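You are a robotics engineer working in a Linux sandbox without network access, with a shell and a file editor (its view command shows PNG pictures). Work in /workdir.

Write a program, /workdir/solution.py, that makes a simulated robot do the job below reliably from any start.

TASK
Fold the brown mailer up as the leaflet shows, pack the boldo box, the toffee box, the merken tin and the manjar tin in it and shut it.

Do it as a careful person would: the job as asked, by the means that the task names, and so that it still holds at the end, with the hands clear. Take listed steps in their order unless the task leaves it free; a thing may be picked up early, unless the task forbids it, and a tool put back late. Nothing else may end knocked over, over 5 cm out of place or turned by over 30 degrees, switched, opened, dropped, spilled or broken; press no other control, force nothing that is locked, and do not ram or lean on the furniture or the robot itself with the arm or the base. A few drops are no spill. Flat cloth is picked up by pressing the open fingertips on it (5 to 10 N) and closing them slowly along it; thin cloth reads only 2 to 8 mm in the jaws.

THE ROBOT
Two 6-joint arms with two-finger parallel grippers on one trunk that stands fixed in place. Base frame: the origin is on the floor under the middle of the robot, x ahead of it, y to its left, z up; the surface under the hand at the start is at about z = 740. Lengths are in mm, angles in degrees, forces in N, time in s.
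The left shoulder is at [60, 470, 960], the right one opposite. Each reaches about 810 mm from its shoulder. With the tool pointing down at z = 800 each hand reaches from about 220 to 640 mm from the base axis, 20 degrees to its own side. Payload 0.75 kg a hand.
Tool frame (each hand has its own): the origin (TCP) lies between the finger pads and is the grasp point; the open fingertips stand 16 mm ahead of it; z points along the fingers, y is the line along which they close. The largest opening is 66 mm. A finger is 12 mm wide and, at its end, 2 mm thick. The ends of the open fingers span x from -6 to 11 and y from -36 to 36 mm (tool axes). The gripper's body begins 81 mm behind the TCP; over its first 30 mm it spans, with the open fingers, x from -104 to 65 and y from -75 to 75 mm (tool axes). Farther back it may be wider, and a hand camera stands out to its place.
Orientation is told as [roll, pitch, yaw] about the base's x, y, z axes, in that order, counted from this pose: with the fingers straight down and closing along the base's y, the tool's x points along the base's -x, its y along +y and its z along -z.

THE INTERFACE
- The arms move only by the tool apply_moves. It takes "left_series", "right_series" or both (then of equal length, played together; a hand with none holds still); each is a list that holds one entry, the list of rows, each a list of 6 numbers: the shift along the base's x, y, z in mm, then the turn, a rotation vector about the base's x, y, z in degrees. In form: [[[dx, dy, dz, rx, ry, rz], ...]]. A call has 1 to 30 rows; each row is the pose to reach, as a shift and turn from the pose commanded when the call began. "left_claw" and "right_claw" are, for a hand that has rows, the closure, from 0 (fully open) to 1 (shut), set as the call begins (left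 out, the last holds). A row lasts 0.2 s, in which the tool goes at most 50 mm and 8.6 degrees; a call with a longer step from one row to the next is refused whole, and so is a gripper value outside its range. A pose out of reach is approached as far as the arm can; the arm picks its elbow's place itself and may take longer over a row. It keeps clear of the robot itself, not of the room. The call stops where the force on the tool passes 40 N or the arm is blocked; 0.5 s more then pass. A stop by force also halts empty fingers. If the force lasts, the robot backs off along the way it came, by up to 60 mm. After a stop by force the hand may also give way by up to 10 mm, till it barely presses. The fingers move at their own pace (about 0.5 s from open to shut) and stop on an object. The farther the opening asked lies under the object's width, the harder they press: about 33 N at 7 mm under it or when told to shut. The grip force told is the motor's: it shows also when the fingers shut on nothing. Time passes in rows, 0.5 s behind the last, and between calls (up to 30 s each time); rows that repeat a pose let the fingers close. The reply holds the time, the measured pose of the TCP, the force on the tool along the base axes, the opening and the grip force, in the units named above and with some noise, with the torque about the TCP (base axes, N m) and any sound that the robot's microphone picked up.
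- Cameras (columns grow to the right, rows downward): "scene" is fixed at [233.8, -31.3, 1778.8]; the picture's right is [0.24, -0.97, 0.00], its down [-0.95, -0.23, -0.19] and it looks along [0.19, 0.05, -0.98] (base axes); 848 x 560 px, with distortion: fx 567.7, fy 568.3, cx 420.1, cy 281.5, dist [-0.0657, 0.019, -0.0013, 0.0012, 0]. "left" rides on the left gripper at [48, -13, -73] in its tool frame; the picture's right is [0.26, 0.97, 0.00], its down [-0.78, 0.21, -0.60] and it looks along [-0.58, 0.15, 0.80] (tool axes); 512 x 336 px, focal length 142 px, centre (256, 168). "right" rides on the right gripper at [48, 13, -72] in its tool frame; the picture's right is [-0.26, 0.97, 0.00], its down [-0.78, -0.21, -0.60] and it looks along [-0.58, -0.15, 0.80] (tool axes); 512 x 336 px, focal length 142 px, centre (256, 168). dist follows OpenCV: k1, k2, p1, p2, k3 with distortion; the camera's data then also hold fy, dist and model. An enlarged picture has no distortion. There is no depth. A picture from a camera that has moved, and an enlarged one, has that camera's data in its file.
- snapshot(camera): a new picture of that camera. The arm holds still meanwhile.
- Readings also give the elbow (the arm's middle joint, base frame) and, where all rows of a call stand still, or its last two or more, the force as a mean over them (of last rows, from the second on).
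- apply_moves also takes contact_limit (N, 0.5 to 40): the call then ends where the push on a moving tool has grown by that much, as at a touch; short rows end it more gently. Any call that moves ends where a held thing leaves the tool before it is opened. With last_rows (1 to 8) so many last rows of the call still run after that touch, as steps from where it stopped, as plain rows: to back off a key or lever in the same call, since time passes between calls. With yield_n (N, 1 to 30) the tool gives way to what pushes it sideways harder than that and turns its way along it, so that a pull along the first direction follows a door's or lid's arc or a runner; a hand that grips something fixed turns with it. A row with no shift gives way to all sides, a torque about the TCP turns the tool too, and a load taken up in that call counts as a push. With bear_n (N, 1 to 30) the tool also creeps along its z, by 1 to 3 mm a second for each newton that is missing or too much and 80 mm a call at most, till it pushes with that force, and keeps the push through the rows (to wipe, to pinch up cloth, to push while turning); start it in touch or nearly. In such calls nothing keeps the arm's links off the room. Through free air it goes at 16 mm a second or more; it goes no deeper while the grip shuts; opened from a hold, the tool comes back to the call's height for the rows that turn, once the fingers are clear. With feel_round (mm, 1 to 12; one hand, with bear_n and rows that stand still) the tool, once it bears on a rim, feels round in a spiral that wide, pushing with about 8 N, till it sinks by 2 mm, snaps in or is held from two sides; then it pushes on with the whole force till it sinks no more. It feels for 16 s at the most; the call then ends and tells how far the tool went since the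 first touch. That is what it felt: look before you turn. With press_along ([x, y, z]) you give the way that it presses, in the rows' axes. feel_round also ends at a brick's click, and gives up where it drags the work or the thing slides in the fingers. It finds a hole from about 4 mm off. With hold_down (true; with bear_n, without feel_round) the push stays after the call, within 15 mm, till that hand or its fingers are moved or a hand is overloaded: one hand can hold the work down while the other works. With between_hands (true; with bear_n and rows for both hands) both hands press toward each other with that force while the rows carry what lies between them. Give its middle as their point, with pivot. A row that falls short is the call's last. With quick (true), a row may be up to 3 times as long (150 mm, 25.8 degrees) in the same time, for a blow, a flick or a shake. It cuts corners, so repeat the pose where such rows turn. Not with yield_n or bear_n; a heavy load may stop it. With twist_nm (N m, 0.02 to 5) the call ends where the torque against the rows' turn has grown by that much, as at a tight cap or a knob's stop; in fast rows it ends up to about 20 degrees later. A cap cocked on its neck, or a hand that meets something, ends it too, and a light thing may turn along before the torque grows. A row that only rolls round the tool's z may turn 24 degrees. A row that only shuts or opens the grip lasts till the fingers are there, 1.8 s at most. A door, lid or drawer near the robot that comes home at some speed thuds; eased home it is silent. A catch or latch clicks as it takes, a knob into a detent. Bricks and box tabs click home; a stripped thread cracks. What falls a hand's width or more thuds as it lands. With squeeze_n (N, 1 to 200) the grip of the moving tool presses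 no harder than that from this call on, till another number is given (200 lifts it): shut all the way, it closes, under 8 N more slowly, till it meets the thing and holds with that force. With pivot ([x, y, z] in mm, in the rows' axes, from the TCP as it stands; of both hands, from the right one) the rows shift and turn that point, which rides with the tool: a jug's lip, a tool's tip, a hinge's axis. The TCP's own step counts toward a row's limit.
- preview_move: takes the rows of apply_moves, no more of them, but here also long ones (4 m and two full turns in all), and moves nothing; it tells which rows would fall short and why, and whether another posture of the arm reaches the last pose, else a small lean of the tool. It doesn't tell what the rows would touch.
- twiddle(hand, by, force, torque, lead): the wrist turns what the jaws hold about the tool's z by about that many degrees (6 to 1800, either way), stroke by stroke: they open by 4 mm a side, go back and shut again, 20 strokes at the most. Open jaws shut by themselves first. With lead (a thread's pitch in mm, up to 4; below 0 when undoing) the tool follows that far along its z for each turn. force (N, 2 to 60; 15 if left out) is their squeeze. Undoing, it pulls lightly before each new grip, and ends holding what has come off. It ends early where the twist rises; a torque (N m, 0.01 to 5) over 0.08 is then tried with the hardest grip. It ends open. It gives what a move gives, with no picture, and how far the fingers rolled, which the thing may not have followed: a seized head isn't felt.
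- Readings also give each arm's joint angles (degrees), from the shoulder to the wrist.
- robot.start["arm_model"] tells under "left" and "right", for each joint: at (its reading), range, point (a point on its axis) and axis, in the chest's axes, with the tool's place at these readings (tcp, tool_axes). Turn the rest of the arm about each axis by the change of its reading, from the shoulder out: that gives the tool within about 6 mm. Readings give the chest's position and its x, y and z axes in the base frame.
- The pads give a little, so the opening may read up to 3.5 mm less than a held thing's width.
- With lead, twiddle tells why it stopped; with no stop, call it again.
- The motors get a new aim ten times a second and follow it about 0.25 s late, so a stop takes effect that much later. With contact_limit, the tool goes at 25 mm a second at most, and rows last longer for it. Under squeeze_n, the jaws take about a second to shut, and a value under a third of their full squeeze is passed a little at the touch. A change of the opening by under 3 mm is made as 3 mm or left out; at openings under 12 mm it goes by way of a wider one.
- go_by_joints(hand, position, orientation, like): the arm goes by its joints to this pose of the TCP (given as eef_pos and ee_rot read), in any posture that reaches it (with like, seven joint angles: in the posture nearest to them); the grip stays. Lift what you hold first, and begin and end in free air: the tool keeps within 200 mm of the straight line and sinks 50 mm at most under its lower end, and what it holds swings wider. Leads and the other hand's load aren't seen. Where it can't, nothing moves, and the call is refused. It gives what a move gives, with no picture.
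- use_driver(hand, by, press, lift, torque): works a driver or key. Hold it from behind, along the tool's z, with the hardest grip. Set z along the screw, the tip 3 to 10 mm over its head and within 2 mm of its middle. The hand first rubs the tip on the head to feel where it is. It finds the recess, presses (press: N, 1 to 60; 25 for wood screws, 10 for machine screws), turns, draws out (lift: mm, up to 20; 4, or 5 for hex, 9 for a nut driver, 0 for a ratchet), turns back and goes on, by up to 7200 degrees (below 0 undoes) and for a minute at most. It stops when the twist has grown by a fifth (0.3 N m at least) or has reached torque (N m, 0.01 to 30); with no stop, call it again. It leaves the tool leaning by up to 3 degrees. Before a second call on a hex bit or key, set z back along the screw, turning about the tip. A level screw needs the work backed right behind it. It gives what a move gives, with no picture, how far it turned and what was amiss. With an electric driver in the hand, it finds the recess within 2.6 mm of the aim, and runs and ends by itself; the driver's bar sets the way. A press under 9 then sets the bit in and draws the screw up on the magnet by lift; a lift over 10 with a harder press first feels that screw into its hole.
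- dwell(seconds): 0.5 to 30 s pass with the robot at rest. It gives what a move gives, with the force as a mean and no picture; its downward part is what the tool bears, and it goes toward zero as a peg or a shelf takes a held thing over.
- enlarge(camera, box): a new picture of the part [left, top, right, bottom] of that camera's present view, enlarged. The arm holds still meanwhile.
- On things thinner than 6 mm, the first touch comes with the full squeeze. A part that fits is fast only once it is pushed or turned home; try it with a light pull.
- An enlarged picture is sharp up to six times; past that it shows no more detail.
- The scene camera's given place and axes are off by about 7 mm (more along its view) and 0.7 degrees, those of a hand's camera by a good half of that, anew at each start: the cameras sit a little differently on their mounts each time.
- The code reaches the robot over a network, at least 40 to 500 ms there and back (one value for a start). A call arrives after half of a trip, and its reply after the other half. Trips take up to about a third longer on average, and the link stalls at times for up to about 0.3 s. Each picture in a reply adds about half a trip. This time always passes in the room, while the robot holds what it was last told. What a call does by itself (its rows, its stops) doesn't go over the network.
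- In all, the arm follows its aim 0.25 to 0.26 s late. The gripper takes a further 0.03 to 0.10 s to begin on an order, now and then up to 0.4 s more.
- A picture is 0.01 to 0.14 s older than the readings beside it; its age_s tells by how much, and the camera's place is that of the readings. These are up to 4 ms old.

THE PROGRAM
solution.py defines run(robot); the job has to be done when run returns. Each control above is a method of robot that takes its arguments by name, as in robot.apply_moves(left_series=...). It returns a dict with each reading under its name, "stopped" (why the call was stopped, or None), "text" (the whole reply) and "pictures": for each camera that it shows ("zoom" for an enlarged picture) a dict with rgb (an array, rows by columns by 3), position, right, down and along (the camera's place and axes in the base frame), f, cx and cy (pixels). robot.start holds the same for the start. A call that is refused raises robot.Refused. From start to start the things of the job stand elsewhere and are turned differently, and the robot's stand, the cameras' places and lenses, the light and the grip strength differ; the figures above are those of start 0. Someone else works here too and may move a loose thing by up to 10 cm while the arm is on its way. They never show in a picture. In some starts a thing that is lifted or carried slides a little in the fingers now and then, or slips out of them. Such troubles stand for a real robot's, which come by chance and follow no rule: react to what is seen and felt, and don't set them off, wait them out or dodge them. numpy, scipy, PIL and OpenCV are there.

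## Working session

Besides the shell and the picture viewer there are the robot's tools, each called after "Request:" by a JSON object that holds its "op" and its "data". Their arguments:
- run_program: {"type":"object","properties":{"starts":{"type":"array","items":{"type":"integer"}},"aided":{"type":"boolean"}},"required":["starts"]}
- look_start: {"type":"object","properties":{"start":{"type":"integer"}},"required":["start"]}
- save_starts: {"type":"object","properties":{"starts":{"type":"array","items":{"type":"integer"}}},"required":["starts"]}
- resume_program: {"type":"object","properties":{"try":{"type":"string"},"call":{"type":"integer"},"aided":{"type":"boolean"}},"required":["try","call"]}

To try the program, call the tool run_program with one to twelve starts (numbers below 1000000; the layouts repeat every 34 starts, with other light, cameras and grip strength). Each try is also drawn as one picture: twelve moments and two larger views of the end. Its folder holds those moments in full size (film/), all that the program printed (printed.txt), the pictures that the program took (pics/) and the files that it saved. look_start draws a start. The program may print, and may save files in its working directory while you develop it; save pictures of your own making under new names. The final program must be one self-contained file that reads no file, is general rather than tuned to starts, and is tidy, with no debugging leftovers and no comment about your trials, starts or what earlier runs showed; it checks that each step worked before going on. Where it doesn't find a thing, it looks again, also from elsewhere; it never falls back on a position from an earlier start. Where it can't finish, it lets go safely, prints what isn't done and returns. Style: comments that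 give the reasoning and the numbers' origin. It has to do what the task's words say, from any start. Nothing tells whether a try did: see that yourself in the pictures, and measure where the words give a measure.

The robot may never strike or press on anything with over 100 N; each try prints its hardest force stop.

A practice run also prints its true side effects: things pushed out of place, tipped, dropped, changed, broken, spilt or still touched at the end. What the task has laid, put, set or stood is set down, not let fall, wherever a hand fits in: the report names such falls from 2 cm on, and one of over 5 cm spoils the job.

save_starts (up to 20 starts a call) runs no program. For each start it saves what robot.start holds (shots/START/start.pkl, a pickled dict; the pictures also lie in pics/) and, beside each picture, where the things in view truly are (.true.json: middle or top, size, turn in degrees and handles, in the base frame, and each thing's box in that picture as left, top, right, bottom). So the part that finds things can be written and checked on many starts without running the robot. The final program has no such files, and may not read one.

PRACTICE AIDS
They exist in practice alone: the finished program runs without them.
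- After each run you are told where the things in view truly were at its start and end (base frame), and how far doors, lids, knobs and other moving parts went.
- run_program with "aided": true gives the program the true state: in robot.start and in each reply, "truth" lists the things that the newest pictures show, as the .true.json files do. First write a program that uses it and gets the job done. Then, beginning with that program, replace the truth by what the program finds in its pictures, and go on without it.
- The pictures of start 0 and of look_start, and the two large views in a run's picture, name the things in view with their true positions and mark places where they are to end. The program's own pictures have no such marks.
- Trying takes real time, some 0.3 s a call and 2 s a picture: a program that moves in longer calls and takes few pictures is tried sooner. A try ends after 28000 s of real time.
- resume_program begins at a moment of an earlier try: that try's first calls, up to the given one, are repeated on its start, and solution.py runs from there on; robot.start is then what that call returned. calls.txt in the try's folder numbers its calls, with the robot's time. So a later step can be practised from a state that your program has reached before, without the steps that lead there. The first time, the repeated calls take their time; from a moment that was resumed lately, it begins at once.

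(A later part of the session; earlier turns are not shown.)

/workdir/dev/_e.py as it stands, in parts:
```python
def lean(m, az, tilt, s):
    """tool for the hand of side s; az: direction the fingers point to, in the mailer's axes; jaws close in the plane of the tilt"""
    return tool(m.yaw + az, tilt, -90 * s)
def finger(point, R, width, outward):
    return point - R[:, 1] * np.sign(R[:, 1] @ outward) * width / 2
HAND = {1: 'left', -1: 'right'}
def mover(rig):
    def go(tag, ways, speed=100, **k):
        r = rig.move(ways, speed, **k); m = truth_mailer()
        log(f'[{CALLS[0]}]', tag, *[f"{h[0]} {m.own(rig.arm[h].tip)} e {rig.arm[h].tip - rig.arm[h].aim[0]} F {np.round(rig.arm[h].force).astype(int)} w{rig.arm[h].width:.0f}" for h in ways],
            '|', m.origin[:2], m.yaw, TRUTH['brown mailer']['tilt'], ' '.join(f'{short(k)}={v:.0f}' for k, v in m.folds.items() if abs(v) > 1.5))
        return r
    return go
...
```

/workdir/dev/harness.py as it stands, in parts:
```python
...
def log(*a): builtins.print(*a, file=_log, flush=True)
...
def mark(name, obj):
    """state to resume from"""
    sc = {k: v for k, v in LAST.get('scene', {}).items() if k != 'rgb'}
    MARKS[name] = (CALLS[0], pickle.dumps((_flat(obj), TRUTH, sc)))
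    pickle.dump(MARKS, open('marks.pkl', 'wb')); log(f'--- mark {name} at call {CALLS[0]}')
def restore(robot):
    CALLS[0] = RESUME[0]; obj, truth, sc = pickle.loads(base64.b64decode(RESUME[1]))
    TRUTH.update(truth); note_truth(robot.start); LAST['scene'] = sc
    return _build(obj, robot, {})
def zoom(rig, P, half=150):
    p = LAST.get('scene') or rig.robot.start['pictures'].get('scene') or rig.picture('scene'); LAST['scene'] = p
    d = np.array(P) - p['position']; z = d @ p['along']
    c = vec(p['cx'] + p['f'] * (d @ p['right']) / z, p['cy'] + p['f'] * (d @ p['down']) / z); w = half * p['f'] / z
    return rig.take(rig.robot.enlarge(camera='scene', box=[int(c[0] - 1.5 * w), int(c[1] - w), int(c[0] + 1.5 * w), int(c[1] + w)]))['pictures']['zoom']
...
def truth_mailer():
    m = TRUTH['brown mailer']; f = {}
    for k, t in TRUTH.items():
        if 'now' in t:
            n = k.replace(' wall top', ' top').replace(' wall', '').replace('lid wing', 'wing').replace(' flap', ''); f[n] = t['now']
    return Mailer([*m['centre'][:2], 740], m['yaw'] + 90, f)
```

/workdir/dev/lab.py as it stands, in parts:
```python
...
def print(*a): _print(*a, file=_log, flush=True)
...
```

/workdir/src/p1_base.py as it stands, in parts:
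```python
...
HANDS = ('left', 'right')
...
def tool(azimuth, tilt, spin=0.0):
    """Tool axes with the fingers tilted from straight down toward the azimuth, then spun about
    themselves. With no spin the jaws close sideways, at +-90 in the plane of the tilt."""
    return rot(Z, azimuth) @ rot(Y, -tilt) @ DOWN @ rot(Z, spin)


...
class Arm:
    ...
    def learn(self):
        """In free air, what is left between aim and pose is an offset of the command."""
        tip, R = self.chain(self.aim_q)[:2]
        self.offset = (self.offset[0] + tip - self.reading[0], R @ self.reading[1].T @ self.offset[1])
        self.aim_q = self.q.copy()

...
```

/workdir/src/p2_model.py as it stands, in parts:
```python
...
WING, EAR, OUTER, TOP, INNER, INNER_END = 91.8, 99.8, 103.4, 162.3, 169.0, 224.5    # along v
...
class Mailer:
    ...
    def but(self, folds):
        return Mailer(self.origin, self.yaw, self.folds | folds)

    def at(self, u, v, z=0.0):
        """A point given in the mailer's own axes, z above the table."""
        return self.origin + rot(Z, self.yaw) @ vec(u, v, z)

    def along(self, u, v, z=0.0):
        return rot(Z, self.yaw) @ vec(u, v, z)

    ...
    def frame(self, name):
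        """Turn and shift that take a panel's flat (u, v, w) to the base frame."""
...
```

```bash
cd /workdir; cat src/p1_base.py
```

```text
import cv2
import numpy as np
from scipy.ndimage import map_coordinates
from scipy.spatial.transform import Rotation

X, Y, Z = np.eye(3)
DOWN = np.diag([-1.0, 1, -1])       # tool axes with the fingers straight down, closing along y
TIP = np.array([2.5, 0, 16.0])      # midway between the fingertips, in tool axes
HANDS = ('left', 'right')
SIDE = {'left': 1, 'right': -1}


class Failed(Exception):
    """A step could not be done; the text says which."""


def vec(*a):
    return np.array(a, float)


def unit(v):
    return v / np.linalg.norm(v)


def rot(axis, deg=1.0):
    """Rotation matrix of the rotation vector axis * deg (degrees)."""
    x, y, z = np.radians(np.asarray(axis, float) * deg)
    a = (x * x + y * y + z * z) ** 0.5 + 1e-12
    k = np.array([[0, -z, y], [z, 0, -x], [-y, x, 0]]) / a
    return np.eye(3) + np.sin(a) * k + (1 - np.cos(a)) * k @ k


def rvec(R):
    return np.degrees(Rotation.from_matrix(R).as_rotvec())


def cross(a, b):
    return a[..., [1, 2, 0]] * b[..., [2, 0, 1]] - a[..., [2, 0, 1]] * b[..., [1, 2, 0]]


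def refine(misses, x, prior, spread, tolerances):
    """Gauss-Newton steps on misses (in units of their noise), with x held near its prior. Each step
    discounts the misses beyond its tolerance. Returns x and its remaining spread."""
    for tolerance in tolerances:
        r = misses(x)
        J = np.column_stack([(misses(x + 0.01 * step) - r) / 0.01 for step in np.diag(spread)])
        weight = 1 / (1 + (r / tolerance) ** 2)
        inverse = np.linalg.inv(J.T @ (weight[:, None] * J) + np.eye(len(x)))
        x = x - spread * (inverse @ (J.T @ (weight * r) + (x - prior) / spread))
    return x, spread * np.sqrt(np.diag(inverse))


def tool(azimuth, tilt, spin=0.0):
    """Tool axes with the fingers tilted from straight down toward the azimuth, then spun about
    themselves. With no spin the jaws close sideways, at +-90 in the plane of the tilt."""
    return rot(Z, azimuth) @ rot(Y, -tilt) @ DOWN @ rot(Z, spin)


def given_pose(picture):
    """A camera's place and its axes (right, down, along) as the robot tells them."""
    axes = np.column_stack([picture['right'], picture['down'], picture['along']])
    return np.array(picture['position'], float), Rotation.from_matrix(axes).as_matrix()


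# ---------------------------------------------------------------- the arms

class Arm:
    """One arm: where its tool truly is for given readings, and what to command to get there."""

    JOINTS = [0, 1, 3, 4, 5, 6]     # the third of the seven listed joints is a dummy
    # Corrections to the readings, with their expected size: joint zeros (deg), give under
    # gravity (deg per N m), the hand camera's seat (mm, deg) and the arm's foot (mm, deg).
    PRIOR = np.r_[np.zeros(6), 0, 0.25, 0.2, 0, 0, np.zeros(12)]
    SPREAD = np.r_[1, 1, 1, 3, 3, 3, 0.1, 0.2, 0.3, 0.3, 0.3, 3, 3, 3, 0.4, 0.4, 0.4, 10, 10, 10, 0.6, 0.6, 0.6]
    GIVE = vec(0.7, 0.16, 0.14, 0.85, 0.35, 2.0)     # of the joints' servos, degrees per N m

    def __init__(self, hand, start):
        model = start['arm_model'][hand]
        chest = np.array(start['chest position'], float)
        self.hand = hand
        self.zero = np.array(model['at'])[self.JOINTS]
        self.range = np.array(model['range'])[self.JOINTS]
        self.points = np.array(model['point'])[self.JOINTS] + chest
        self.axes = np.array([unit(a) for a in np.array(model['axis'])[self.JOINTS]])
        self.tcp = np.array(model['tcp']) + chest
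        self.tcp_axes = Rotation.from_matrix(np.array(model['tool_axes']).T).as_matrix()
        self.fix = self.PRIOR.copy()
        self.offset = (-8 * Z, np.eye(3))       # the robot itself allows for about so much sag
        self.read(start)
        self.restart()

    def chain(self, q):
        """Tip, tool axes, Jacobian (per degree) and gravity torques at joint angles q."""
        R, t, A, P = np.eye(3), np.zeros(3), np.zeros((6, 3)), np.zeros((6, 3))
        for i in range(6):
            A[i], P[i] = R @ self.axes[i], R @ self.points[i] + t
            r = rot(self.axes[i], q[i] - self.zero[i])
            t, R = t + R @ (self.points[i] - r @ self.points[i]), R @ r
        tcp, R = R @ self.tcp + t, R @ self.tcp_axes
        tip = tcp + R @ TIP
        # Link masses (kg) and their middles, estimated for an arm of this size.
        mass = vec(0, 0.8, 0.35, 0.4, 0.15, 0.65)
        middle = np.array([P[0], 0.3 * P[1] + 0.7 * P[2], (P[2] + P[3]) / 2, (P[3] + P[4]) / 2,
                           P[4] + 45 * R[:, 2], tcp + R @ vec(-15, 0, -105)])
        lever = np.cumsum((mass[:, None] * middle)[::-1], 0)[::-1] - np.cumsum(mass[::-1])[::-1, None] * P
        gravity = 9.81e-3 * (A * cross(lever, -Z)).sum(1)
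        return tip, R, np.vstack([np.radians(cross(A, tip - P)).T, A.T]), gravity

    def true(self, q, fix=None):
        """Like chain, for where the tool truly is when the joints read q."""
        fix = self.fix if fix is None else fix
        gravity = self.chain(q)[3]
        tip, R, J, _ = self.chain(q + fix[:6] + np.r_[0, fix[6:11]] * gravity)
        foot, turn = self.points[1], rot(fix[20:23])
        return foot + turn @ (tip - foot) + fix[17:20], turn @ R, J, gravity

    @staticmethod
    def solve(model, tip, R, q):
        """Joint angles near q at which the model reaches the pose, or None."""
        for _ in range(25):
            p, Q, J, _ = model(q)
            miss = np.r_[tip - p, rvec(R @ Q.T)]
            if np.abs(miss).max() < 0.02:
                return q
            step = np.linalg.solve(J.T @ J + 1e-5 * np.eye(6), J.T @ miss)
            q = q + step * min(1, 25 / np.abs(step).max())
        return None

    def reach(self, tip, R, q):
        """Joint readings for a true pose, or None if it lies within 4 degrees of a joint's stop."""
        q = self.solve(self.true, tip, R, q)
        inside = q is not None and (q > self.range[:, 0] + 4).all() and (q < self.range[:, 1] - 4).all()
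        return q if inside else None

    def read(self, reply):
        R = Rotation.from_euler('xyz', reply[self.hand + '_ee_rot'], degrees=True).as_matrix() @ DOWN
        self.reading = (np.array(reply[self.hand + '_eef_pos']) + R @ TIP, R)
        joints = np.array(reply[self.hand + '_joint angles'])[self.JOINTS]
        q = self.solve(self.chain, *self.reading, joints)
        self.q = joints if q is None else q
        self.tip, self.R = self.true(self.q)[:2]
        self.force = np.array(reply[self.hand + '_contact_force'])
        self.width = reply[self.hand + '_gripper_width']

    def restart(self):
        """Take the present pose as the commanded one, as the robot does after a stop."""
        self.command = self.reading
        self.aim, self.push = (self.tip, self.R), np.zeros(3)
        self.aim_q, self.strain, self.drag = self.q.copy(), np.zeros(6), np.zeros(6)

    def strain_for(self, q, push):
        """How far the soft joints must be commanded beyond q for the tip to push with that force."""
        return self.GIVE * (np.degrees(self.chain(q)[2][:3].T) @ push / 1000)

    def command_for(self, q, strain, drag):
        """The pose to command so that the joints come to rest at q. Each joint stops short by its
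        friction on the side it comes from (drag, -1 to 1) and sags under gravity. The numbers
        (degrees, and degrees per N m) were fitted to readings of free moves."""
        gravity = self.chain(q)[3]
        friction = vec(0.09, 0.28 + 0.07 * abs(gravity[1]), 0.45, 0.22, 0.2, 0.18)
        tip, R = self.chain(q + strain + friction * drag - vec(0, 0.15, 0.07, 0.4, 0.25, 0) * gravity)[:2]
        return tip + self.offset[0], self.offset[1] @ R

    def learn(self):
        """In free air, what is left between aim and pose is an offset of the command."""
        tip, R = self.chain(self.aim_q)[:2]
        self.offset = (self.offset[0] + tip - self.reading[0], R @ self.reading[1].T @ self.offset[1])
        self.aim_q = self.q.copy()

    def seat(self, picture):
        """The hand camera's nominal place and axes, from the tip and in tool axes."""
        tip, R = self.reading
        place, axes = given_pose(picture)
        return R.T @ (place - tip), R.T @ axes

    def camera(self, q, seat, fix=None):
        """The hand camera's true place and axes."""
        fix = self.fix if fix is None else fix
        tip, R = self.true(q, fix)[:2]
        return tip + R @ (seat[0] + fix[11:14]), R @ rot(fix[14:17]) @ seat[1]

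    def calibrate(self, sights):
        """Fit the corrections to (joints, seat, measured camera pose); returns the misses in mm."""
        def misses(fix):
            poses = [(self.camera(q, seat, fix), seen) for q, seat, seen in sights]
            return np.array([np.r_[p - seen[0], 3 * rvec(R @ seen[1].T)] for (p, R), seen in poses])

        # A picture places the camera to about 0.4 mm; one degree counts as 3 mm.
        self.fix = refine(lambda f: misses(f).ravel() / 0.4, self.fix, self.PRIOR, self.SPREAD, (30, 4, 2.5, 2.5))[0]
        self.tip, self.R = self.true(self.q)[:2]
        self.aim = self.true(self.aim_q)[:2]
        return np.linalg.norm(misses(self.fix), axis=1)


class Rig:
    """Moves the fingertips along paths given in true coordinates."""

    def __init__(self, robot):
        self.robot = robot
        self.arm = {h: Arm(h, robot.start) for h in HANDS}

    def take(self, reply):
        if 'left_eef_pos' in reply:
            for arm in self.arm.values():
                arm.read(reply)
        return reply

    def plan(self, ways, speed):
        """Rows for each hand. A way point is (tip, axes) or (tip, axes, force to push with);
        None keeps the tip or the axes as they are."""
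        last = {h: (a.aim, a.push, a.aim_q, a.strain, a.drag) for h, a in self.arm.items() if h in ways}
        rows = {h: [] for h in ways}
        for i in range(max(len(w) for w in ways.values())):
            legs = {}
            for h, way in ways.items():
                (p0, R0), f0 = last[h][:2]
                p1, R1, f1 = (*way[min(i, len(way) - 1)], np.zeros(3))[:3]
                legs[h] = (np.zeros(3) if p1 is None else p1 - p0, np.zeros(3) if R1 is None else rvec(R1 @ R0.T), f1 - f0)
            # A row lasts 0.2 s; 6.5 degrees leave room under the limit of 8.6 for friction's share.
            count = max(max(np.linalg.norm(leg, axis=1) / (0.2 * speed, 6.5, 5)) for leg in legs.values())
            count = max(1, int(np.ceil(count - 1e-6)))
            for h, (shift, turn, rise) in legs.items():
                for _ in range(count):
                    (p, R), push, q0, strain0, drag = last[h]
                    pose, push = (p + shift / count, rot(turn, 1 / count) @ R), push + rise / count
                    q = self.arm[h].reach(*pose, q0)
                    if q is None:
                        raise Failed(f'the {h} hand cannot reach {np.round(pose[0])}')
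                    strain = self.arm[h].strain_for(q, push)
                    last[h] = (pose, push, q, strain, np.clip(drag + (q + strain - q0 - strain0) / 0.04, -1, 1))
                    rows[h].append(last[h])
        return rows

    def move(self, ways, speed=150, claw=None, hold=0, free=False, **options):
        """Play way points of one or both hands; returns why the robot stopped, or None.
        free says that the move ends touching nothing, so its miss can be learned from."""
        rows = self.plan(ways, speed)
        steps = {h: [(row, self.arm[h].command_for(*row[2:])) for row in r + r[-1:] * hold] for h, r in rows.items()}
        steps = self.within_limits(steps)
        for first in range(0, len(next(iter(steps.values()))), 30):
            call = dict(options)
            for h, step in steps.items():
                tip, R = self.arm[h].command
                call[h + '_series'] = [[np.r_[p - Q @ TIP - tip + R @ TIP, rvec(Q @ R.T)].tolist()
                                        for _, (p, Q) in step[first:first + 30]]]
                if claw and h in claw:
                    call[h + '_claw'] = float(claw[h])
            reply = self.take(self.robot.apply_moves(**call))
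            if reply['stopped'] or 'out of reach' in reply['text']:
                for h in steps:
                    self.arm[h].restart()
                return reply['stopped'] or 'out of reach'
            for h, step in steps.items():
                arm = self.arm[h]
                (arm.aim, arm.push, arm.aim_q, arm.strain, arm.drag), arm.command = step[first:first + 30][-1]
        for h in (ways if free is True else free or ()):
            self.arm[h].learn()
        return None

    def within_limits(self, steps):
        """Split the rows that the corrections have made longer than 50 mm or 8.6 degrees."""
        out = {h: [] for h in steps}
        last = {h: self.arm[h].command for h in steps}
        for both in zip(*steps.values()):
            legs = {h: (p - last[h][0], rvec(R @ last[h][1].T)) for h, (_, (p, R)) in zip(steps, both)}
            parts = 1 + int(max(max(np.linalg.norm(d) / 46, np.linalg.norm(w) / 8.4) for d, w in legs.values()))
            for h, (row, command) in zip(steps, both):
                out[h] += [(row, (last[h][0] + legs[h][0] * k / parts, rot(legs[h][1], k / parts) @ last[h][1]))
                           for k in range(1, parts + 1)]
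                last[h] = command
        return out

    def settle(self, hands, within=0.8):
        """Repeat the last aim in free air till the tips are that close to it."""
        for _ in range(3):
            off = [h for h in hands if np.linalg.norm(self.arm[h].tip - self.arm[h].aim[0]) > within]
            if not off:
                break
            self.move({h: [(None, None)] for h in off}, free=True)

    def picture(self, camera):
        return self.take(self.robot.snapshot(camera=camera))['pictures'][camera]
```

```bash
cd /workdir; cat src/p2_model.py; cat dev/harness.py dev/x0.py dev/mk.py dev/dog.py dev/last.sh; ls -t dev/e*.py | head -3
```

```text
# ---------------------------------------------------------------- the mailer

# Flat blank, measured in enlarged pictures: u runs from the floor's middle toward the lid, v to the
# left, w up from the card's middle plane. A panel: its parent, a point and the direction of its
# crease (a positive turn folds it up), and its outline; the left half is given, the right mirrored.
CARD = 2.8
FRONT, LID, TUCK, TUCK_END = 56.5, 115.4, 225.0, 276.5          # creases along u
WING, EAR, OUTER, TOP, INNER, INNER_END = 91.8, 99.8, 103.4, 162.3, 169.0, 224.5    # along v
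FRONT_END = 114.0
ACROSS = {
    'floor': (None, None, None, [(FRONT, OUTER), (-FRONT, OUTER)]),
    'front': ('floor', (-FRONT, 0), Y, [(-FRONT, EAR), (-FRONT_END, EAR), (-FRONT_END, 11), (-106, 7), (-104, 0)]),
    'back': ('floor', (FRONT, 0), -Y, [(LID, EAR), (FRONT, EAR)]),
    'lid': ('back', (LID, 0), -Y, [(TUCK, WING), (LID, WING)]),
    'tuck': ('lid', (TUCK, 0), -Y, [(TUCK_END, 66), (274.9, 74), (270.3, 80.8), (263.5, 85.4), (255.5, 87), (TUCK, 87)]),
}
SIDEWAYS = {
    'front ear': ('front', (0, EAR), X, [(-59.5, EAR), (-59.5, 146.5), (-64, 151), (-97, 151), (-111, 127), (-112.5, EAR)]),
    'back ear': ('back', (0, EAR), X, [(112.5, EAR), (111, 127), (97, 151), (64, 151), (59.5, 146.5), (59.5, EAR)]),
    'outer': ('floor', (0, OUTER), X, [(57.5, OUTER), (57.5, TOP), (-57.5, TOP), (-57.5, OUTER)]),
    'top': ('outer', (0, TOP), X, [(53.5, TOP), (53.5, INNER), (-53.5, INNER), (-53.5, TOP)]),
    'inner': ('top', (0, INNER), X, [(53.2, INNER), (50, INNER_END), (-50, INNER_END), (-53.2, INNER)]),
    'wing': ('lid', (0, WING), X, [(218, WING), (200, 141), (164, 141), (141, 127), (129.5, 116.5), (122, 107), (116.5, WING)]),
}


def all_panels():
    panels = {}
    for name, (parent, point, axis, half) in ACROSS.items():
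        panels[name] = (parent, point, axis, np.array(half + [(u, -v) for u, v in half[::-1] if v]))
    for hand, s in SIDE.items():
        for name, (parent, point, axis, outline) in SIDEWAYS.items():
            parent = parent if parent in ACROSS else f'{hand} {parent}'
            panels[f'{hand} {name}'] = (parent, (0, s * point[1]), s * axis, np.array(outline[::s]) * (1, s))
    return panels


PANELS = all_panels()


class Mailer:
    """Where the mailer lies and how far each crease is folded."""

    def __init__(self, origin, yaw, folds=None):
        self.origin, self.yaw = np.array(origin, float), yaw       # the table under the floor's middle
        self.folds = {name: 0.0 for name in PANELS if name != 'floor'} | (folds or {})

    def but(self, folds):
        return Mailer(self.origin, self.yaw, self.folds | folds)

    def at(self, u, v, z=0.0):
        """A point given in the mailer's own axes, z above the table."""
        return self.origin + rot(Z, self.yaw) @ vec(u, v, z)

    def along(self, u, v, z=0.0):
        return rot(Z, self.yaw) @ vec(u, v, z)

    def own(self, point):
        return rot(Z, -self.yaw) @ (point - self.origin)

    def frame(self, name):
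        """Turn and shift that take a panel's flat (u, v, w) to the base frame."""
        parent, point, axis, _ = PANELS[name]
        if parent is None:
            return rot(Z, self.yaw), self.origin + CARD / 2 * Z
        R, t = self.frame(parent)
        turn, point = rot(axis, self.folds[name]), vec(*point, 0)
        return R @ turn, t + R @ (point - turn @ point)

    def on(self, name, u, v, w=0.0):
        R, t = self.frame(name)
        return R @ vec(u, v, w) + t

# ---------------------------------------------------------------- practice harness
import pickle, base64, traceback, builtins
np.set_printoptions(precision=1, suppress=True, linewidth=220)
_log = open('log.txt', 'w')
def log(*a): builtins.print(*a, file=_log, flush=True)
TRUTH = {}; CALLS = [0]; MARKS = {}; LAST = {}
SHORT = {'left': 'L', 'right': 'R', 'front': 'f', 'back': 'b', 'outer': 'out', 'inner': 'in', 'wall': '', 'lid wing': 'wing', ' flap': '', ' ': ''}
def short(k):
    for a, b in SHORT.items(): k = k.replace(a, b)
    return k
def note_truth(r):
    for t in r.get('truth') or []: TRUTH[t['name'].replace('brown mailer ', '')] = t
def angles(tag=''):
    if 'brown mailer' not in TRUTH: return
    m = TRUTH['brown mailer']
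    log('   >>', tag, m['centre'], m['yaw'] + 90, 'tilt', m['tilt'], ' '.join(f"{short(k)}={t['now']:.0f}" for k, t in sorted(TRUTH.items()) if abs(t.get('now', 0)) > 0.9))
def show(rig, tag, hs=HANDS, M=None):
    f = (lambda p: p) if M is None else M
    log(f"[{CALLS[0]}] {tag}", *[f"| {h[0]} {f(rig.arm[h].tip)} err {rig.arm[h].tip - rig.arm[h].aim[0]} F {np.round(rig.arm[h].force).astype(int)} w {rig.arm[h].width:.1f}" for h in hs])
class Logged:
    def __init__(s, robot): s._r = robot; s.start = robot.start; s.Refused = robot.Refused; note_truth(robot.start)
    def __getattr__(s, k):
        f = getattr(s._r, k)
        def g(*a, **kw):
            r = f(*a, **kw); CALLS[0] += 1; note_truth(r); LAST['r'] = r
            extra = [l for l in r['text'].split('\n') if l and not l.startswith(('t:', 'left_', 'right_', 'chest', 'left joints', 'right joints', 'truth', 'picture'))]
            if extra and k not in ('snapshot', 'enlarge'): log(f'   ![{CALLS[0]}]', ' / '.join(extra)[:300])
            return r
        return g
def _flat(o):
    if isinstance(o, Logged) or type(o).__name__ == 'Watched': return ('@robot',)
    if globals().get(type(o).__name__) is type(o): return ('@obj', id(o), type(o).__name__, _flat(o.__dict__))
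    if type(o) is dict: return {k: _flat(v) for k, v in o.items()}
    if type(o) in (list, tuple): return type(o)(_flat(v) for v in o)
    return o
def _build(o, robot, seen):
    if type(o) is tuple and o and isinstance(o[0], str) and o[0] == '@robot': return robot
    if type(o) is tuple and o and isinstance(o[0], str) and o[0] == '@obj':
        if o[1] not in seen:
            c = globals()[o[2]]; seen[o[1]] = x = c.__new__(c); x.__dict__.update(_build(o[3], robot, seen))
        return seen[o[1]]
    if type(o) is dict: return {k: _build(v, robot, seen) for k, v in o.items()}
    if type(o) in (list, tuple): return type(o)(_build(v, robot, seen) for v in o)
    return o
def mark(name, obj):
    """state to resume from"""
    sc = {k: v for k, v in LAST.get('scene', {}).items() if k != 'rgb'}
    MARKS[name] = (CALLS[0], pickle.dumps((_flat(obj), TRUTH, sc)))
    pickle.dump(MARKS, open('marks.pkl', 'wb')); log(f'--- mark {name} at call {CALLS[0]}')
def restore(robot):
    CALLS[0] = RESUME[0]; obj, truth, sc = pickle.loads(base64.b64decode(RESUME[1]))
    TRUTH.update(truth); note_truth(robot.start); LAST['scene'] = sc
    return _build(obj, robot, {})
def zoom(rig, P, half=150):
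    p = LAST.get('scene') or rig.robot.start['pictures'].get('scene') or rig.picture('scene'); LAST['scene'] = p
    d = np.array(P) - p['position']; z = d @ p['along']
    c = vec(p['cx'] + p['f'] * (d @ p['right']) / z, p['cy'] + p['f'] * (d @ p['down']) / z); w = half * p['f'] / z
    return rig.take(rig.robot.enlarge(camera='scene', box=[int(c[0] - 1.5 * w), int(c[1] - w), int(c[0] + 1.5 * w), int(c[1] + w)]))['pictures']['zoom']
def true_frame():
    m = TRUTH['brown mailer']; return vec(*m['centre'][:2], 740), rot(Z, m['yaw'] + 90)
def M(u, v, z=0.):
    o, R = true_frame(); return o + R @ vec(u, v, z)
def Mi(p):
    o, R = true_frame(); return R.T @ (p - o)
def guarded(f):
    def run(robot):
        try: f(Logged(robot))
        except Exception: log(traceback.format_exc()[-900:]); builtins.print('EXC', traceback.format_exc()[-200:])
    return run
def truth_mailer():
    m = TRUTH['brown mailer']; f = {}
    for k, t in TRUTH.items():
        if 'now' in t:
            n = k.replace(' wall top', ' top').replace(' wall', '').replace('lid wing', 'wing').replace(' flap', ''); f[n] = t['now']
    return Mailer([*m['centre'][:2], 740], m['yaw'] + 90, f)
def lean(m, az, tilt, s):
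    """tool for the hand of side s; az: direction the fingers point to, in the mailer's axes; jaws close in the plane of the tilt"""
    return tool(m.yaw + az, tilt, -90 * s)
def finger(point, R, width, outward):
    return point - R[:, 1] * np.sign(R[:, 1] @ outward) * width / 2
HAND = {1: 'left', -1: 'right'}
def mover(rig):
    def go(tag, ways, speed=100, **k):
        r = rig.move(ways, speed, **k); m = truth_mailer()
        log(f'[{CALLS[0]}]', tag, *[f"{h[0]} {m.own(rig.arm[h].tip)} e {rig.arm[h].tip - rig.arm[h].aim[0]} F {np.round(rig.arm[h].force).astype(int)} w{rig.arm[h].width:.0f}" for h in ways],
            '|', m.origin[:2], m.yaw, TRUTH['brown mailer']['tilt'], ' '.join(f'{short(k)}={v:.0f}' for k, v in m.folds.items() if abs(v) > 1.5))
        return r
    return go
"""mk.py experiment.py [rundir mark]: builds ../solution.py"""
import sys,glob,pickle,base64,os
os.chdir('/workdir/dev')
parts=[open(f).read() for f in sorted(glob.glob('../src/p*.py'))]+[open('harness.py').read()]
fix=pickle.load(open('fix.pkl','rb'))
parts.append('FIX = '+repr({s:{h:[round(float(x),3) for x in v] for h,v in d.items()} for s,d in fix.items()})+'\n')
if len(sys.argv)>2:
    d=sys.argv[2]; d=d if os.path.isdir(d) else glob.glob(f'../runs/{d}*')[0]
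    n,b=pickle.load(open(d+'/marks.pkl','rb'))[sys.argv[3]]
    parts.append(f'RESUME = ({n}, {base64.b64encode(b)!r})\n'); print('resume',os.path.basename(d),'call',n)
else: parts.append('RESUME = None\n')
parts+=[open(sys.argv[1]).read(),open('dog.py').read()]
src='\n'.join(parts); compile(src,'solution.py','exec'); open('../solution.py','w').write(src)

import threading as _th, os as _os, sys as _sys, time as _time, faulthandler as _fh
_inner_run = run
def run(robot):
    """practice only: end the process if it computes for 120 s without a call, or runs past the limit"""
    beat = [_time.time()]; t0 = _time.time()
    class Watched:
        def __getattr__(s, k):
            f = getattr(robot, k)
            if k in ('start', 'Refused'): return f
            def g(*a, **kw):
                beat[0] = None
                try: return f(*a, **kw)
                finally: beat[0] = _time.time()
            return g
    def dog():
        while True:
            _time.sleep(2); b = beat[0]
            if (b and _time.time() - b > 120) or _time.time() - t0 > globals().get('LIMIT', 900):
                _fh.dump_traceback(file=open('dog.txt', 'w')); _os._exit(3)
    _th.Thread(target=dog, daemon=True).start()
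    _inner_run(Watched())
#!/bin/bash
ls -d /workdir/runs/*/ | sort -V | tail -${1:-1} | head -1
dev/e4.py
dev/e5.py
dev/e3.py
```

```bash
cd /workdir; cat dev/e4.py; echo ------; cat runs/020_start20/log.txt | tail -30; ls runs | tail -5; cat shots/20/pics/000_scene.true.json | python3 -c "
import json,sys
d=json.load(sys.stdin)
for t in (d if isinstance(d,list) else d.get('things',d)): print(t)
" | cut -c1-330
```

```text
LIMIT = 700
@guarded
def run(robot):
    rig = restore(robot); go = mover(rig); m = truth_mailer()
    for h in HANDS: rig.arm[h].learn()
    s = -1; W, H = HAND[s], HAND[-s]; out = m.along(0, s)
    def pad(u, v, z, tilt, fv=0., fz=0., az=0):
        R = lean(m, -90 * s + az, tilt, s); return (finger(m.at(u, s * v, z), R, 66, out), R, m.along(0, s * fv, fz))
    go('above', {H: [(m.at(-15, 0, 30), lean(m, 90 * s, 45, -s))], W: [pad(82, 155, 40, 3)]}, 200, claw={H: 1}, free=True)
    go('hold', {H: [(m.at(-15, 0, 5), None), (None, None, -20 * Z)]}, 60)
    go('pre', {W: [pad(82, 153, 10, 3)]}, free=True)
    go('touch', {W: [pad(82, 153, 0, 3), pad(82, 153, 0, 3, 0, -3)]}, 40)
    go('near', {W: [pad(82, 151, 0, 3, -2, -3)]}, 40)
    go('push', {W: [pad(82, 151, 0, 3, -8, -3)]}, 40)
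    def arc(th, f=8):
        c, n = np.cos(np.radians(th)), np.sin(np.radians(th)); return pad(82, EAR + 51.2 * c + n, 1.4 + 51.2 * n - c, 3, -f * c, -f * n)
    for th in (4, 8, 12, 16, 20, 25, 30, 40): go(f'ear{th}', {W: [arc(th)]}, 40)
    go('off', {W: [arc(35), arc(30), arc(25, 3), arc(20, 0), pad(82, 165, 16, 6)]}, 40)
    mark('ear', rig)
------
[3] above l [-15.    0.6  29.2] e [-0.   0.6 -0.8] F [-5  7  5] w0 r [  78.2 -123.3   40.4] e [-3.8 -1.3 -1.3] F [-10 -10   2] w66 | [313.   2.] 0.0 0 
[4] hold l [-15.    0.7   3.5] e [-0.   0.7 -1.5] F [ 2 -2 18] w0 | [313.   2.] 0.0 0 
[5] pre r [  82.9 -119.6   12.8] e [0.9 0.5 1.1] F [-8 -9  4] w66 | [313.   2.] 0.0 0 
[6] touch r [  81.4 -119.8    1.4] e [-0.6  0.2 -0.3] F [5 6 9] w66 | [313.   2.] 0.0 0 
[7] near r [  81.8 -119.7    1.3] e [-0.2 -1.6 -0.4] F [-10 -14   8] w66 | [313.   2.] 0.0 0 
[8] push r [  80.1 -118.3    2.4] e [0.2 1.1 0.7] F [ -6 -13  -2] w66 | [313.   2.] 1.0 0 
[9] ear4 r [  80.2 -119.     3.2] e [ 0.3  1.5 -2.5] F [-1 -8 -7] w66 | [313.   3.] 1.0 0 
[10] ear8 r [  80.2 -118.9    5.8] e [ 0.2  1.2 -3.5] F [ 1 -6 -8] w66 | [313.   3.] 1.0 0 Rbear=4
[11] ear12 r [  80.2 -118.6    8.9] e [ 0.2  0.9 -3.9] F [ 2 -5 -8] w66 | [313.   3.] 1.0 0 Rbear=8
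[12] ear16 r [  80.  -118.2   12.5] e [ 0.   0.5 -3.8] F [ 2 -5 -8] w66 | [313.   3.] 1.0 0 Rbear=12
[13] ear20 r [  79.9 -117.5   16.7] e [-0.1  0.2 -3. ] F [ 2 -5 -8] w66 | [313.   3.] 1.0 0 Rbear=16
[14] ear25 r [  79.8 -116.4   19.7] e [-0.2 -0.3 -4.1] F [ 0 -5 -8] w66 | [313.   3.] 1.0 0 Rbear=20
[15] ear30 r [  79.6 -114.4   24.6] e [-0.4 -0.3 -3.3] F [ 1 -5 -7] w66 | [313.   3.] 1.0 0 Rbear=26
[16] ear40 r [  79.9 -111.2   30.5] e [-0.2 -2.1 -4.8] F [ 0 -6 -6] w66 | [313.   3.] 1.0 0 Rbear=33
[17] off r [  80.5 -134.4   17.8] e [ 0.8  0.2 -1.6] F [11 10 -8] w66 | [313.   3.] 1.0 0 Rbear=12
--- mark ear at call 17
016_start20
017_start20
018_start20
019_start20
020_start20
{'name': 'brown mailer', 'centre': [313.0, 2.0, 741.0], 'size': [206.0, 113.0, 3.0], 'yaw': -90.0, 'tilt': 0, 'foot_top_z': [740.0, 743.0], 'box': [296, 312, 414, 398]}
{'name': 'boldo box', 'centre': [413.0, 261.0, 755.0], 'size': [70.0, 42.0, 30.0], 'yaw': -174.0, 'tilt': 0, 'foot_top_z': [740.0, 770.0], 'box': [244, 261, 272, 286]}
{'name': 'brown mailer inside', 'top': [317.0, 2.0, 743.0], 'size': [162.0, 86.0], 'yaw': -90.0}
{'name': 'toffee box', 'centre': [558.0, 157.0, 751.0], 'size': [66.0, 40.0, 22.0], 'yaw': 59.0, 'tilt': 0, 'foot_top_z': [740.0, 762.0], 'box': [317, 209, 351, 245]}
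{'name': 'merken tin', 'centre': [308.0, -301.0, 755.0], 'size': [42.0, 42.0, 30.0], 'yaw': -153.0, 'tilt': 0, 'foot_top_z': [740.0, 770.0], 'box': [489, 395, 513, 421]}
{'name': 'manjar tin', 'centre': [527.0, -396.0, 755.0], 'size': [50.0, 50.0, 30.0], 'yaw': -165.0, 'tilt': 0, 'foot_top_z': [740.0, 770.0], 'box': [567, 310, 595, 338]}
{'name': 'brown mailer left outer wall', 'centre': [312.0, 135.0, 741.0], 'moves': 'turns', 'axis': [1.0, 0.01, 0.0], 'pivot': [312.0, 106.0, 741.0], 'now': -0.0, 'shut_open': [90.0, 0.0], 'box': [268, 302, 319, 362]}
{'name': 'brown mailer left back ear', 'centre': [397.0, 128.0, 741.0], 'handles': [[393.0, 147.0, 741.0]], 'moves': 'turns', 'axis': [1.0, 0.01, 0.0], 'pivot': [399.0, 103.0, 741.0], 'now': 0.0, 'shut_open': [90.0, 0.0], 'box': [299, 286, 332, 312]}
{'name': 'brown mailer left wall top', 'centre': [312.0, 168.0, 741.0], 'moves': 'turns', 'axis': [1.0, 0.01, 0.0], 'pivot': [312.0, 165.0, 741.0], 'now': 0.0, 'shut_open': [90.0, 0.0], 'box': [267, 303, 293, 351]}
{'name': 'brown mailer left inner wall', 'centre': [311.0, 200.0, 741.0], 'handles': [[311.0, 222.0, 741.0]], 'moves': 'turns', 'axis': [1.0, 0.01, 0.0], 'pivot': [312.0, 171.0, 741.0], 'now': 0.0, 'shut_open': [90.0, 0.0], 'box': [242, 296, 289, 350]}
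{'name': 'brown mailer left front ear', 'centre': [227.0, 127.0, 741.0], 'handles': [[231.0, 146.0, 741.0]], 'moves': 'turns', 'axis': [1.0, 0.01, 0.0], 'pivot': [225.0, 102.0, 741.0], 'now': -0.0, 'shut_open': [90.0, 0.0], 'box': [264, 356, 297, 388]}
{'name': 'brown mailer back wall', 'centre': [399.0, 3.0, 741.0], 'moves': 'turns', 'axis': [0.01, -1.0, 0.0], 'pivot': [369.0, 3.0, 741.0], 'now': -0.0, 'shut_open': [90.0, 0.0], 'box': [321, 288, 423, 345]}
{'name': 'brown mailer front wall', 'centre': [227.0, 2.0, 741.0], 'moves': 'turns', 'axis': [-0.01, 1.0, 0.0], 'pivot': [256.0, 2.0, 741.0], 'now': 0.0, 'shut_open': [90.0, 0.0], 'box': [284, 362, 392, 426]}
{'name': 'brown mailer left lid wing', 'centre': [483.0, 117.0, 741.0], 'handles': [[495.0, 137.0, 741.0]], 'moves': 'turns', 'axis': [1.0, 0.01, 0.0], 'pivot': [481.0, 95.0, 741.0], 'now': 0.0, 'shut_open': [90.0, 0.0], 'box': [324, 247, 355, 288]}
{'name': 'brown mailer right inner wall', 'centre': [314.0, -196.0, 741.0], 'handles': [[314.0, -217.0, 741.0]], 'moves': 'turns', 'axis': [-1.0, -0.01, 0.0], 'pivot': [314.0, -167.0, 741.0], 'now': 0.0, 'shut_open': [90.0, 0.0], 'box': [426, 358, 472, 418]}
{'name': 'brown mailer right wall top', 'centre': [314.0, -164.0, 741.0], 'moves': 'turns', 'axis': [-1.0, -0.01, 0.0], 'pivot': [314.0, -160.0, 741.0], 'now': 0.0, 'shut_open': [90.0, 0.0], 'box': [423, 358, 445, 408]}
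```

```bash
cd /workdir; ls tmp pics | head -80; ls runs/020_start20 runs/020_start20/pics
```

```text
pics:

tmp:
g.png
leaf.png
m0.png
m1.png
m2.png
rect.png
rect.py
top.png
top.py
v.png
runs/020_start20:
calls.txt
film
film.png
log.txt
marks.pkl
pics
printed.txt
solution.py

runs/020_start20/pics:
002_zoom.json
002_zoom.png
```

View /workdir/tmp/leaf.png

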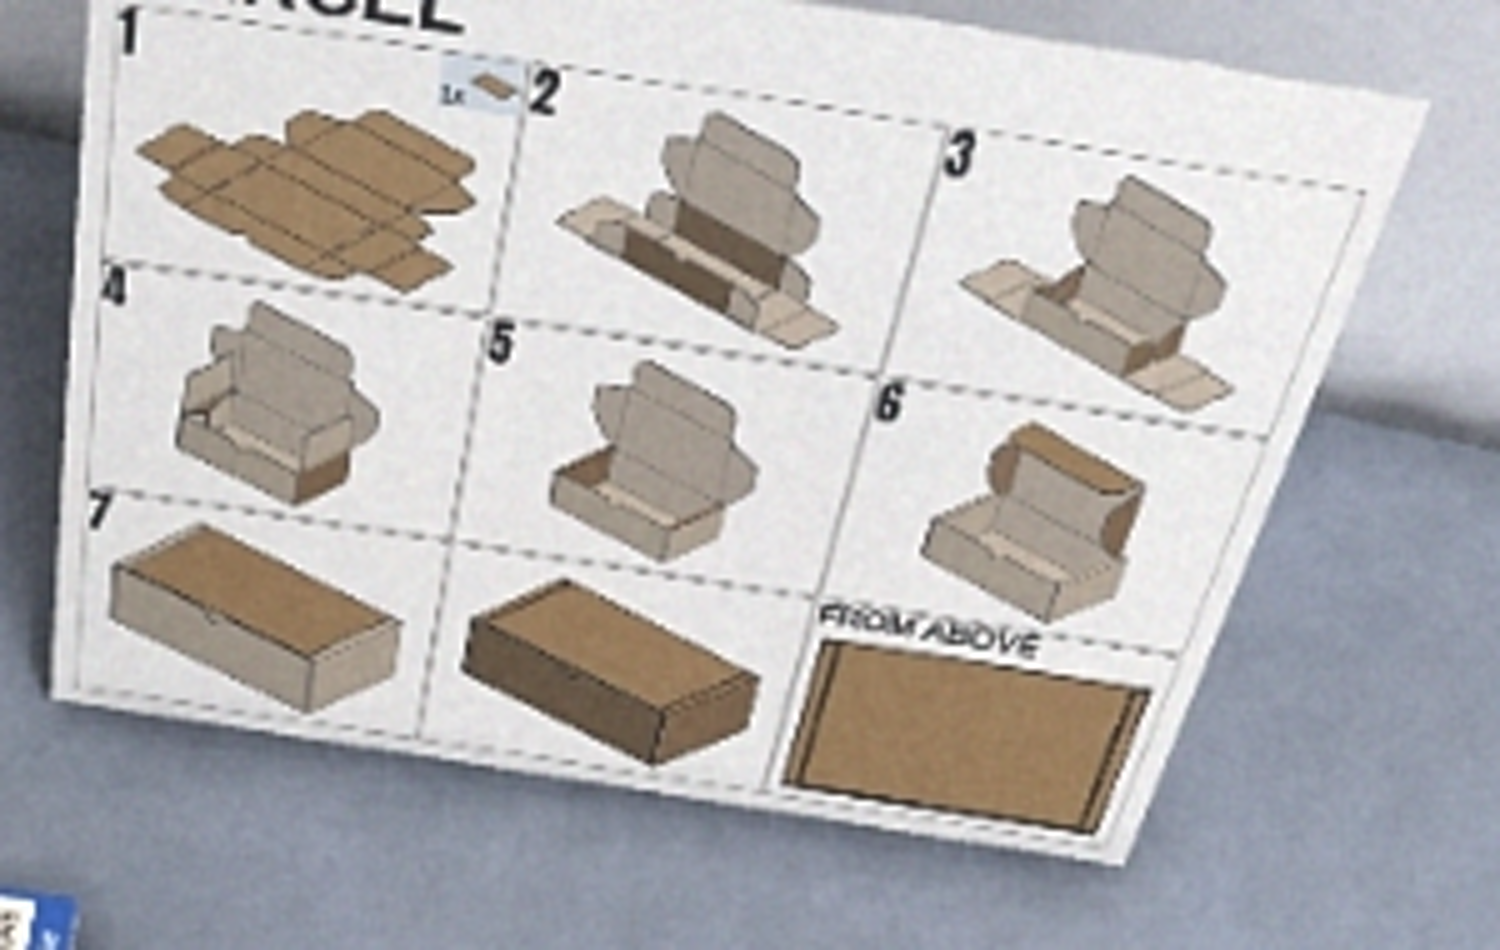

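View /workdir/runs/020_start20/film.png

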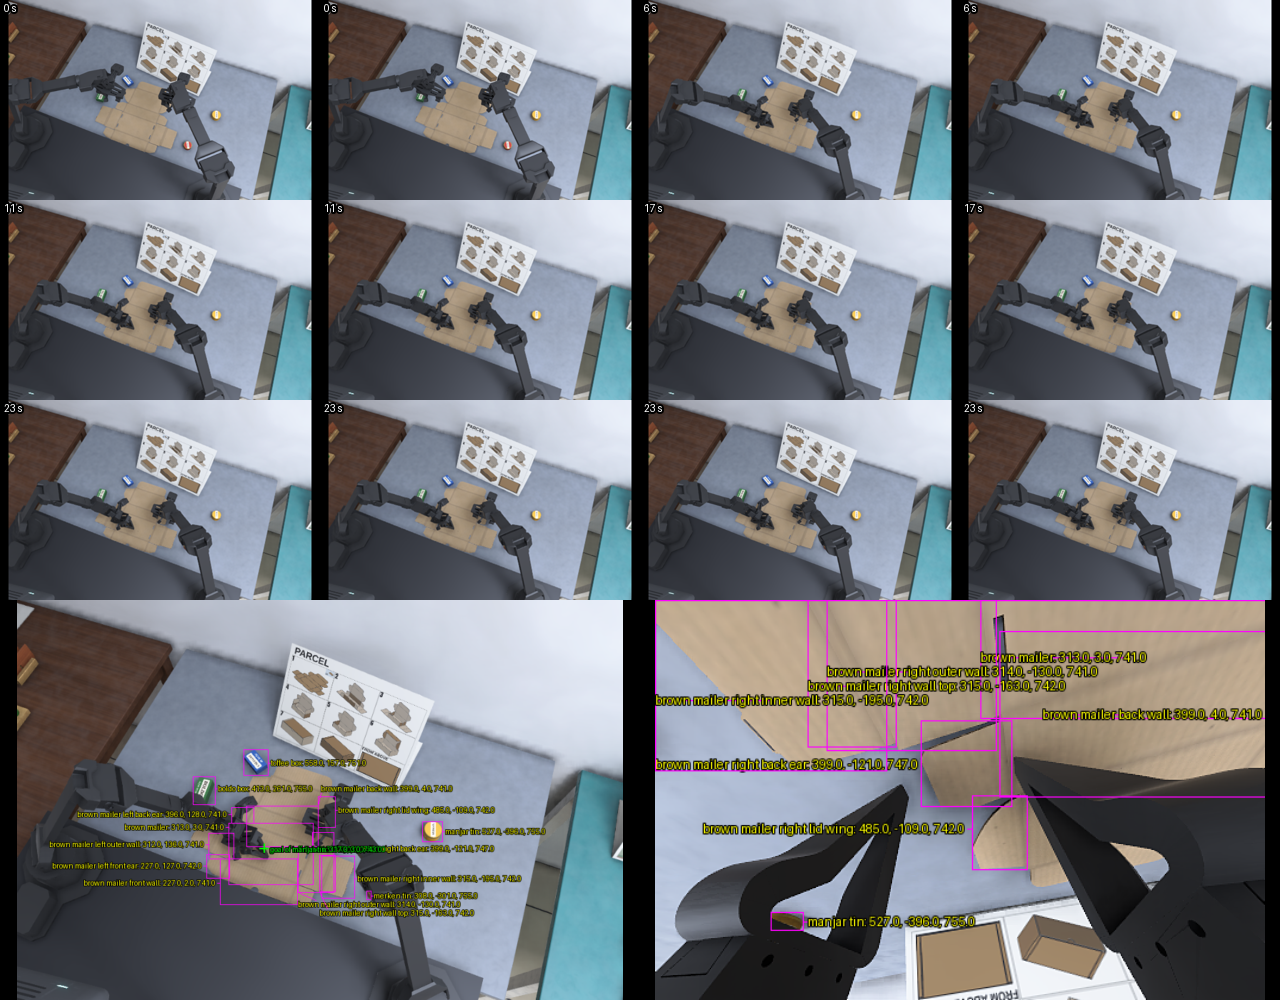

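```bash
cd /workdir/dev
cat > x1.py <<'E'
def padlift(rig, go, W, hinge, out, L, R, top=42):
    """friction lift of a single panel; hinge on the table"""
    arm = rig.arm[W]
    def pad(h, z, push=np.zeros(3)): return (finger(hinge + h * out + z * Z, R, 66, out), R, push)
    def where(): 
        p = arm.tip + arm.R[:, 1] * np.sign(arm.R[:, 1] @ out) * 33 - hinge; return p @ out, p[2]
    go('above', {W: [pad(L + 4, 40)]}, 200, claw={W: 0}, free=True)
    go('pre', {W: [pad(L + 4, 10)]}, free=True)
    go('touch', {W: [pad(L + 4, 0), pad(L + 4, 0, -2.5 * Z)]}, 40); log('   touch', where())
    go('push', {W: [pad(L, 0, -1.5 * Z - 2 * out), pad(L, 0, -1.5 * Z - 8 * out)]}, 40); log('   edge', where(), L)
    def arc(th, f=8, d=0):
        c, n = np.cos(np.radians(th)), np.sin(np.radians(th)); return pad(L * c + 1.4 * n, 1.4 + L * n - 1.4 * c - d, -f * (c * out + n * Z))
    go('lift', {W: [arc(t) for t in np.arange(4, top + 11, 4)]}, 40, hold=3); log('   top', where())
    go('off', {W: [arc(top), arc(top - 8, 5), arc(top - 16, 2), pad(L + 7, L * 0.35), pad(L + 7, 5)]}, 40)
    return pad, arc
E
cat > e6.py <<'E'
LIMIT = 700
@guarded
def run(robot):
    rig = restore(robot); go = mover(rig); m = truth_mailer()
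    for h in HANDS: rig.arm[h].learn()
    s = -1; W, H = HAND[s], HAND[-s]; out = m.along(0, s)
    go('above', {H: [(m.at(-15, -25 * s, 30), tool(m.yaw + 60 * s, 45))]}, 200, claw={H: 1}, free=True)
    go('hold', {H: [(m.at(-15, -25 * s, 5), None), (None, None, -20 * Z)]}, 60)
    R = lean(m, -90 * s, 3, s)
    pad, arc = padlift(rig, go, W, m.at(182, s * WING), out, 141 - WING, R)
    mark('wing', rig)
    go('in', {W: [pad(49, 5), arc(20, 3, 12), arc(30, 3, 13), arc(45, 2, 15)]}, 40)
    go('in2', {W: [arc(60, 1, 20), arc(80, 0, 28)]}, 40)
    R = lean(m, -90 * s, 0, s)
    go('shut', {W: [(m.at(178, s * WING, 18), R)]}, 40, claw={W: 1}, hold=5)
    mark('pinch', rig)
    m0 = m.but({f'{W} wing': 90}); R0, t0 = m0.frame('lid'); p, Q = R0.T @ (rig.arm[W].aim[0] - t0), R0.T @ R
    def carry(th, lam):
        R1, t1 = m0.but({'back': th, 'lid': lam - th}).frame('lid'); return (R1 @ p + t1, R1 @ Q)
    for a, b in ((0, 30), (30, 60), (60, 90), (90, 110), (110, 125), (125, 140)):
        if go(f'wall{b}', {W: [carry(t, t * 60 / 140) for t in np.linspace(a, b, 5)[1:]]}, 60): break
    zoom(rig, m.at(0, 0, 50), 200)
    mark('over', rig)
E
cat x0.py x1.py e6.py > _e.py; python3 mk.py _e.py 011 park
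```

```text
resume 011_start20 call 2
```

Request:
{"op": "resume_program", "data": {"try": "011_start20", "call": 2, "aided": true}}

```text
start 20: the program ran to its end; ended at 3 s after 0 calls; force stops 0; side effects: none; picture: runs/021_start20/film.png
truly, at the start (base frame, mm): brown mailer middle [313.0, 2.0, 741.0], turned -90.0 degrees; boldo box middle [413.0, 261.0, 755.0], turned -174.0 degrees; brown mailer inside top [317.0, 2.0, 743.0], turned -90.0 degrees; toffee box middle [558.0, 157.0, 751.0], turned 59.0 degrees; merken tin middle [308.0, -301.0, 755.0], turned -153.0 degrees; manjar tin middle [527.0, -396.0, 755.0], turned -165.0 degrees; brown mailer left outer wall middle [312.0, 135.0, 741.0], turned to -0.0 degrees (shut 90.0, open 0.0); brown mailer left back ear middle [397.0, 128.0, 741.0], turned to 0.0 degrees (shut 90.0, open 0.0); brown mailer left wall top middle [312.0, 168.0, 741.0], turned to 0.0 degrees (shut 90.0, open 0.0); brown mailer left inner wall middle [311.0, 200.0, 741.0], turned to 0.0 degrees (shut 90.0, open 0.0); brown mailer left front ear middle [227.0, 127.0, 741.0], turned to -0.0 degrees (shut 90.0, open 0.0); brown mailer back wall middle [399.0, 3.0, 741.0], turned to -0.0 degrees (shut 90.0, open 0.0); brown mailer front wall middle [227.0, 2.0, 741.0], turned to 0.0 degrees (shut 90.0, open 0.0); brown mailer left lid wing middle [483.0, 117.0, 741.0], turned to 0.0 degrees (shut 90.0, open 0.0); brown mailer right inner wall middle [314.0, -196.0, 741.0], turned to 0.0 degrees (shut 90.0, open 0.0); brown mailer right wall top middle [314.0, -164.0, 741.0], turned to 0.0 degrees (shut 90.0, open 0.0)
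truly, at the end (base frame, mm): brown mailer middle [313.0, 2.0, 741.0], turned -90.0 degrees; boldo box middle [413.0, 261.0, 755.0], turned -174.0 degrees; brown mailer inside top [317.0, 2.0, 743.0], turned -90.0 degrees; toffee box middle [558.0, 157.0, 751.0], turned 59.0 degrees; merken tin middle [308.0, -301.0, 755.0], turned -153.0 degrees; manjar tin middle [527.0, -396.0, 755.0], turned -165.0 degrees; brown mailer left inner wall middle [311.0, 200.0, 741.0], turned to 0.0 degrees (shut 90.0, open 0.0); brown mailer right inner wall middle [314.0, -196.0, 741.0], turned to 0.0 degrees (shut 90.0, open 0.0); brown mailer left wall top middle [312.0, 168.0, 741.0], turned to 0.0 degrees (shut 90.0, open 0.0); brown mailer right wall top middle [314.0, -164.0, 741.0], turned to 0.0 degrees (shut 90.0, open 0.0); brown mailer left outer wall middle [312.0, 135.0, 741.0], turned to -0.0 degrees (shut 90.0, open 0.0); brown mailer right outer wall middle [313.0, -131.0, 741.0], turned to -0.0 degrees (shut 90.0, open 0.0); brown mailer left back ear middle [397.0, 128.0, 741.0], turned to 0.0 degrees (shut 90.0, open 0.0); brown mailer right back ear middle [398.0, -122.0, 741.0], turned to 0.0 degrees (shut 90.0, open 0.0); brown mailer left front ear middle [227.0, 127.0, 741.0], turned to -0.0 degrees (shut 90.0, open 0.0); brown mailer right front ear middle [229.0, -123.0, 741.0], turned to -0.0 degrees (shut 90.0, open 0.0)
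truly, parts that move: brown mailer left outer wall turns from 90 (shut) to 0 (open) degrees: -0 at the start, -0 to -0 on the way, -0 at the end; brown mailer left back ear turns from 90 (shut) to 0 (open) degrees: 0 at the start, 0 to 0 on the way, 0 at the end; brown mailer left wall top turns from 90 (shut) to 0 (open) degrees: 0 at the start, 0 to 0 on the way, 0 at the end; brown mailer left inner wall turns from 90 (shut) to 0 (open) degrees: 0 at the start, 0 to 0 on the way, 0 at the end; brown mailer left front ear turns from 90 (shut) to 0 (open) degrees: -0 at the start, -0 to -0 on the way, -0 at the end; brown mailer back wall turns from 90 (shut) to 0 (open) degrees: -0 at the start, -0 to -0 on the way, -0 at the end; brown mailer front wall turns from 90 (shut) to 0 (open) degrees: 0 at the start, 0 to 0 on the way, 0 at the end; brown mailer left lid wing turns from 90 (shut) to 0 (open) degrees: 0 at the start, 0 to 0 on the way, 0 at the end
EXC rows = self.plan(ways, speed)
  File "solution.py", line 228, in plan
    raise Failed(f'the {h} hand cannot reach {np.round(pose[0])}')
<run_path>.Failed: the left hand cannot reach [301.  58. 786.]
```

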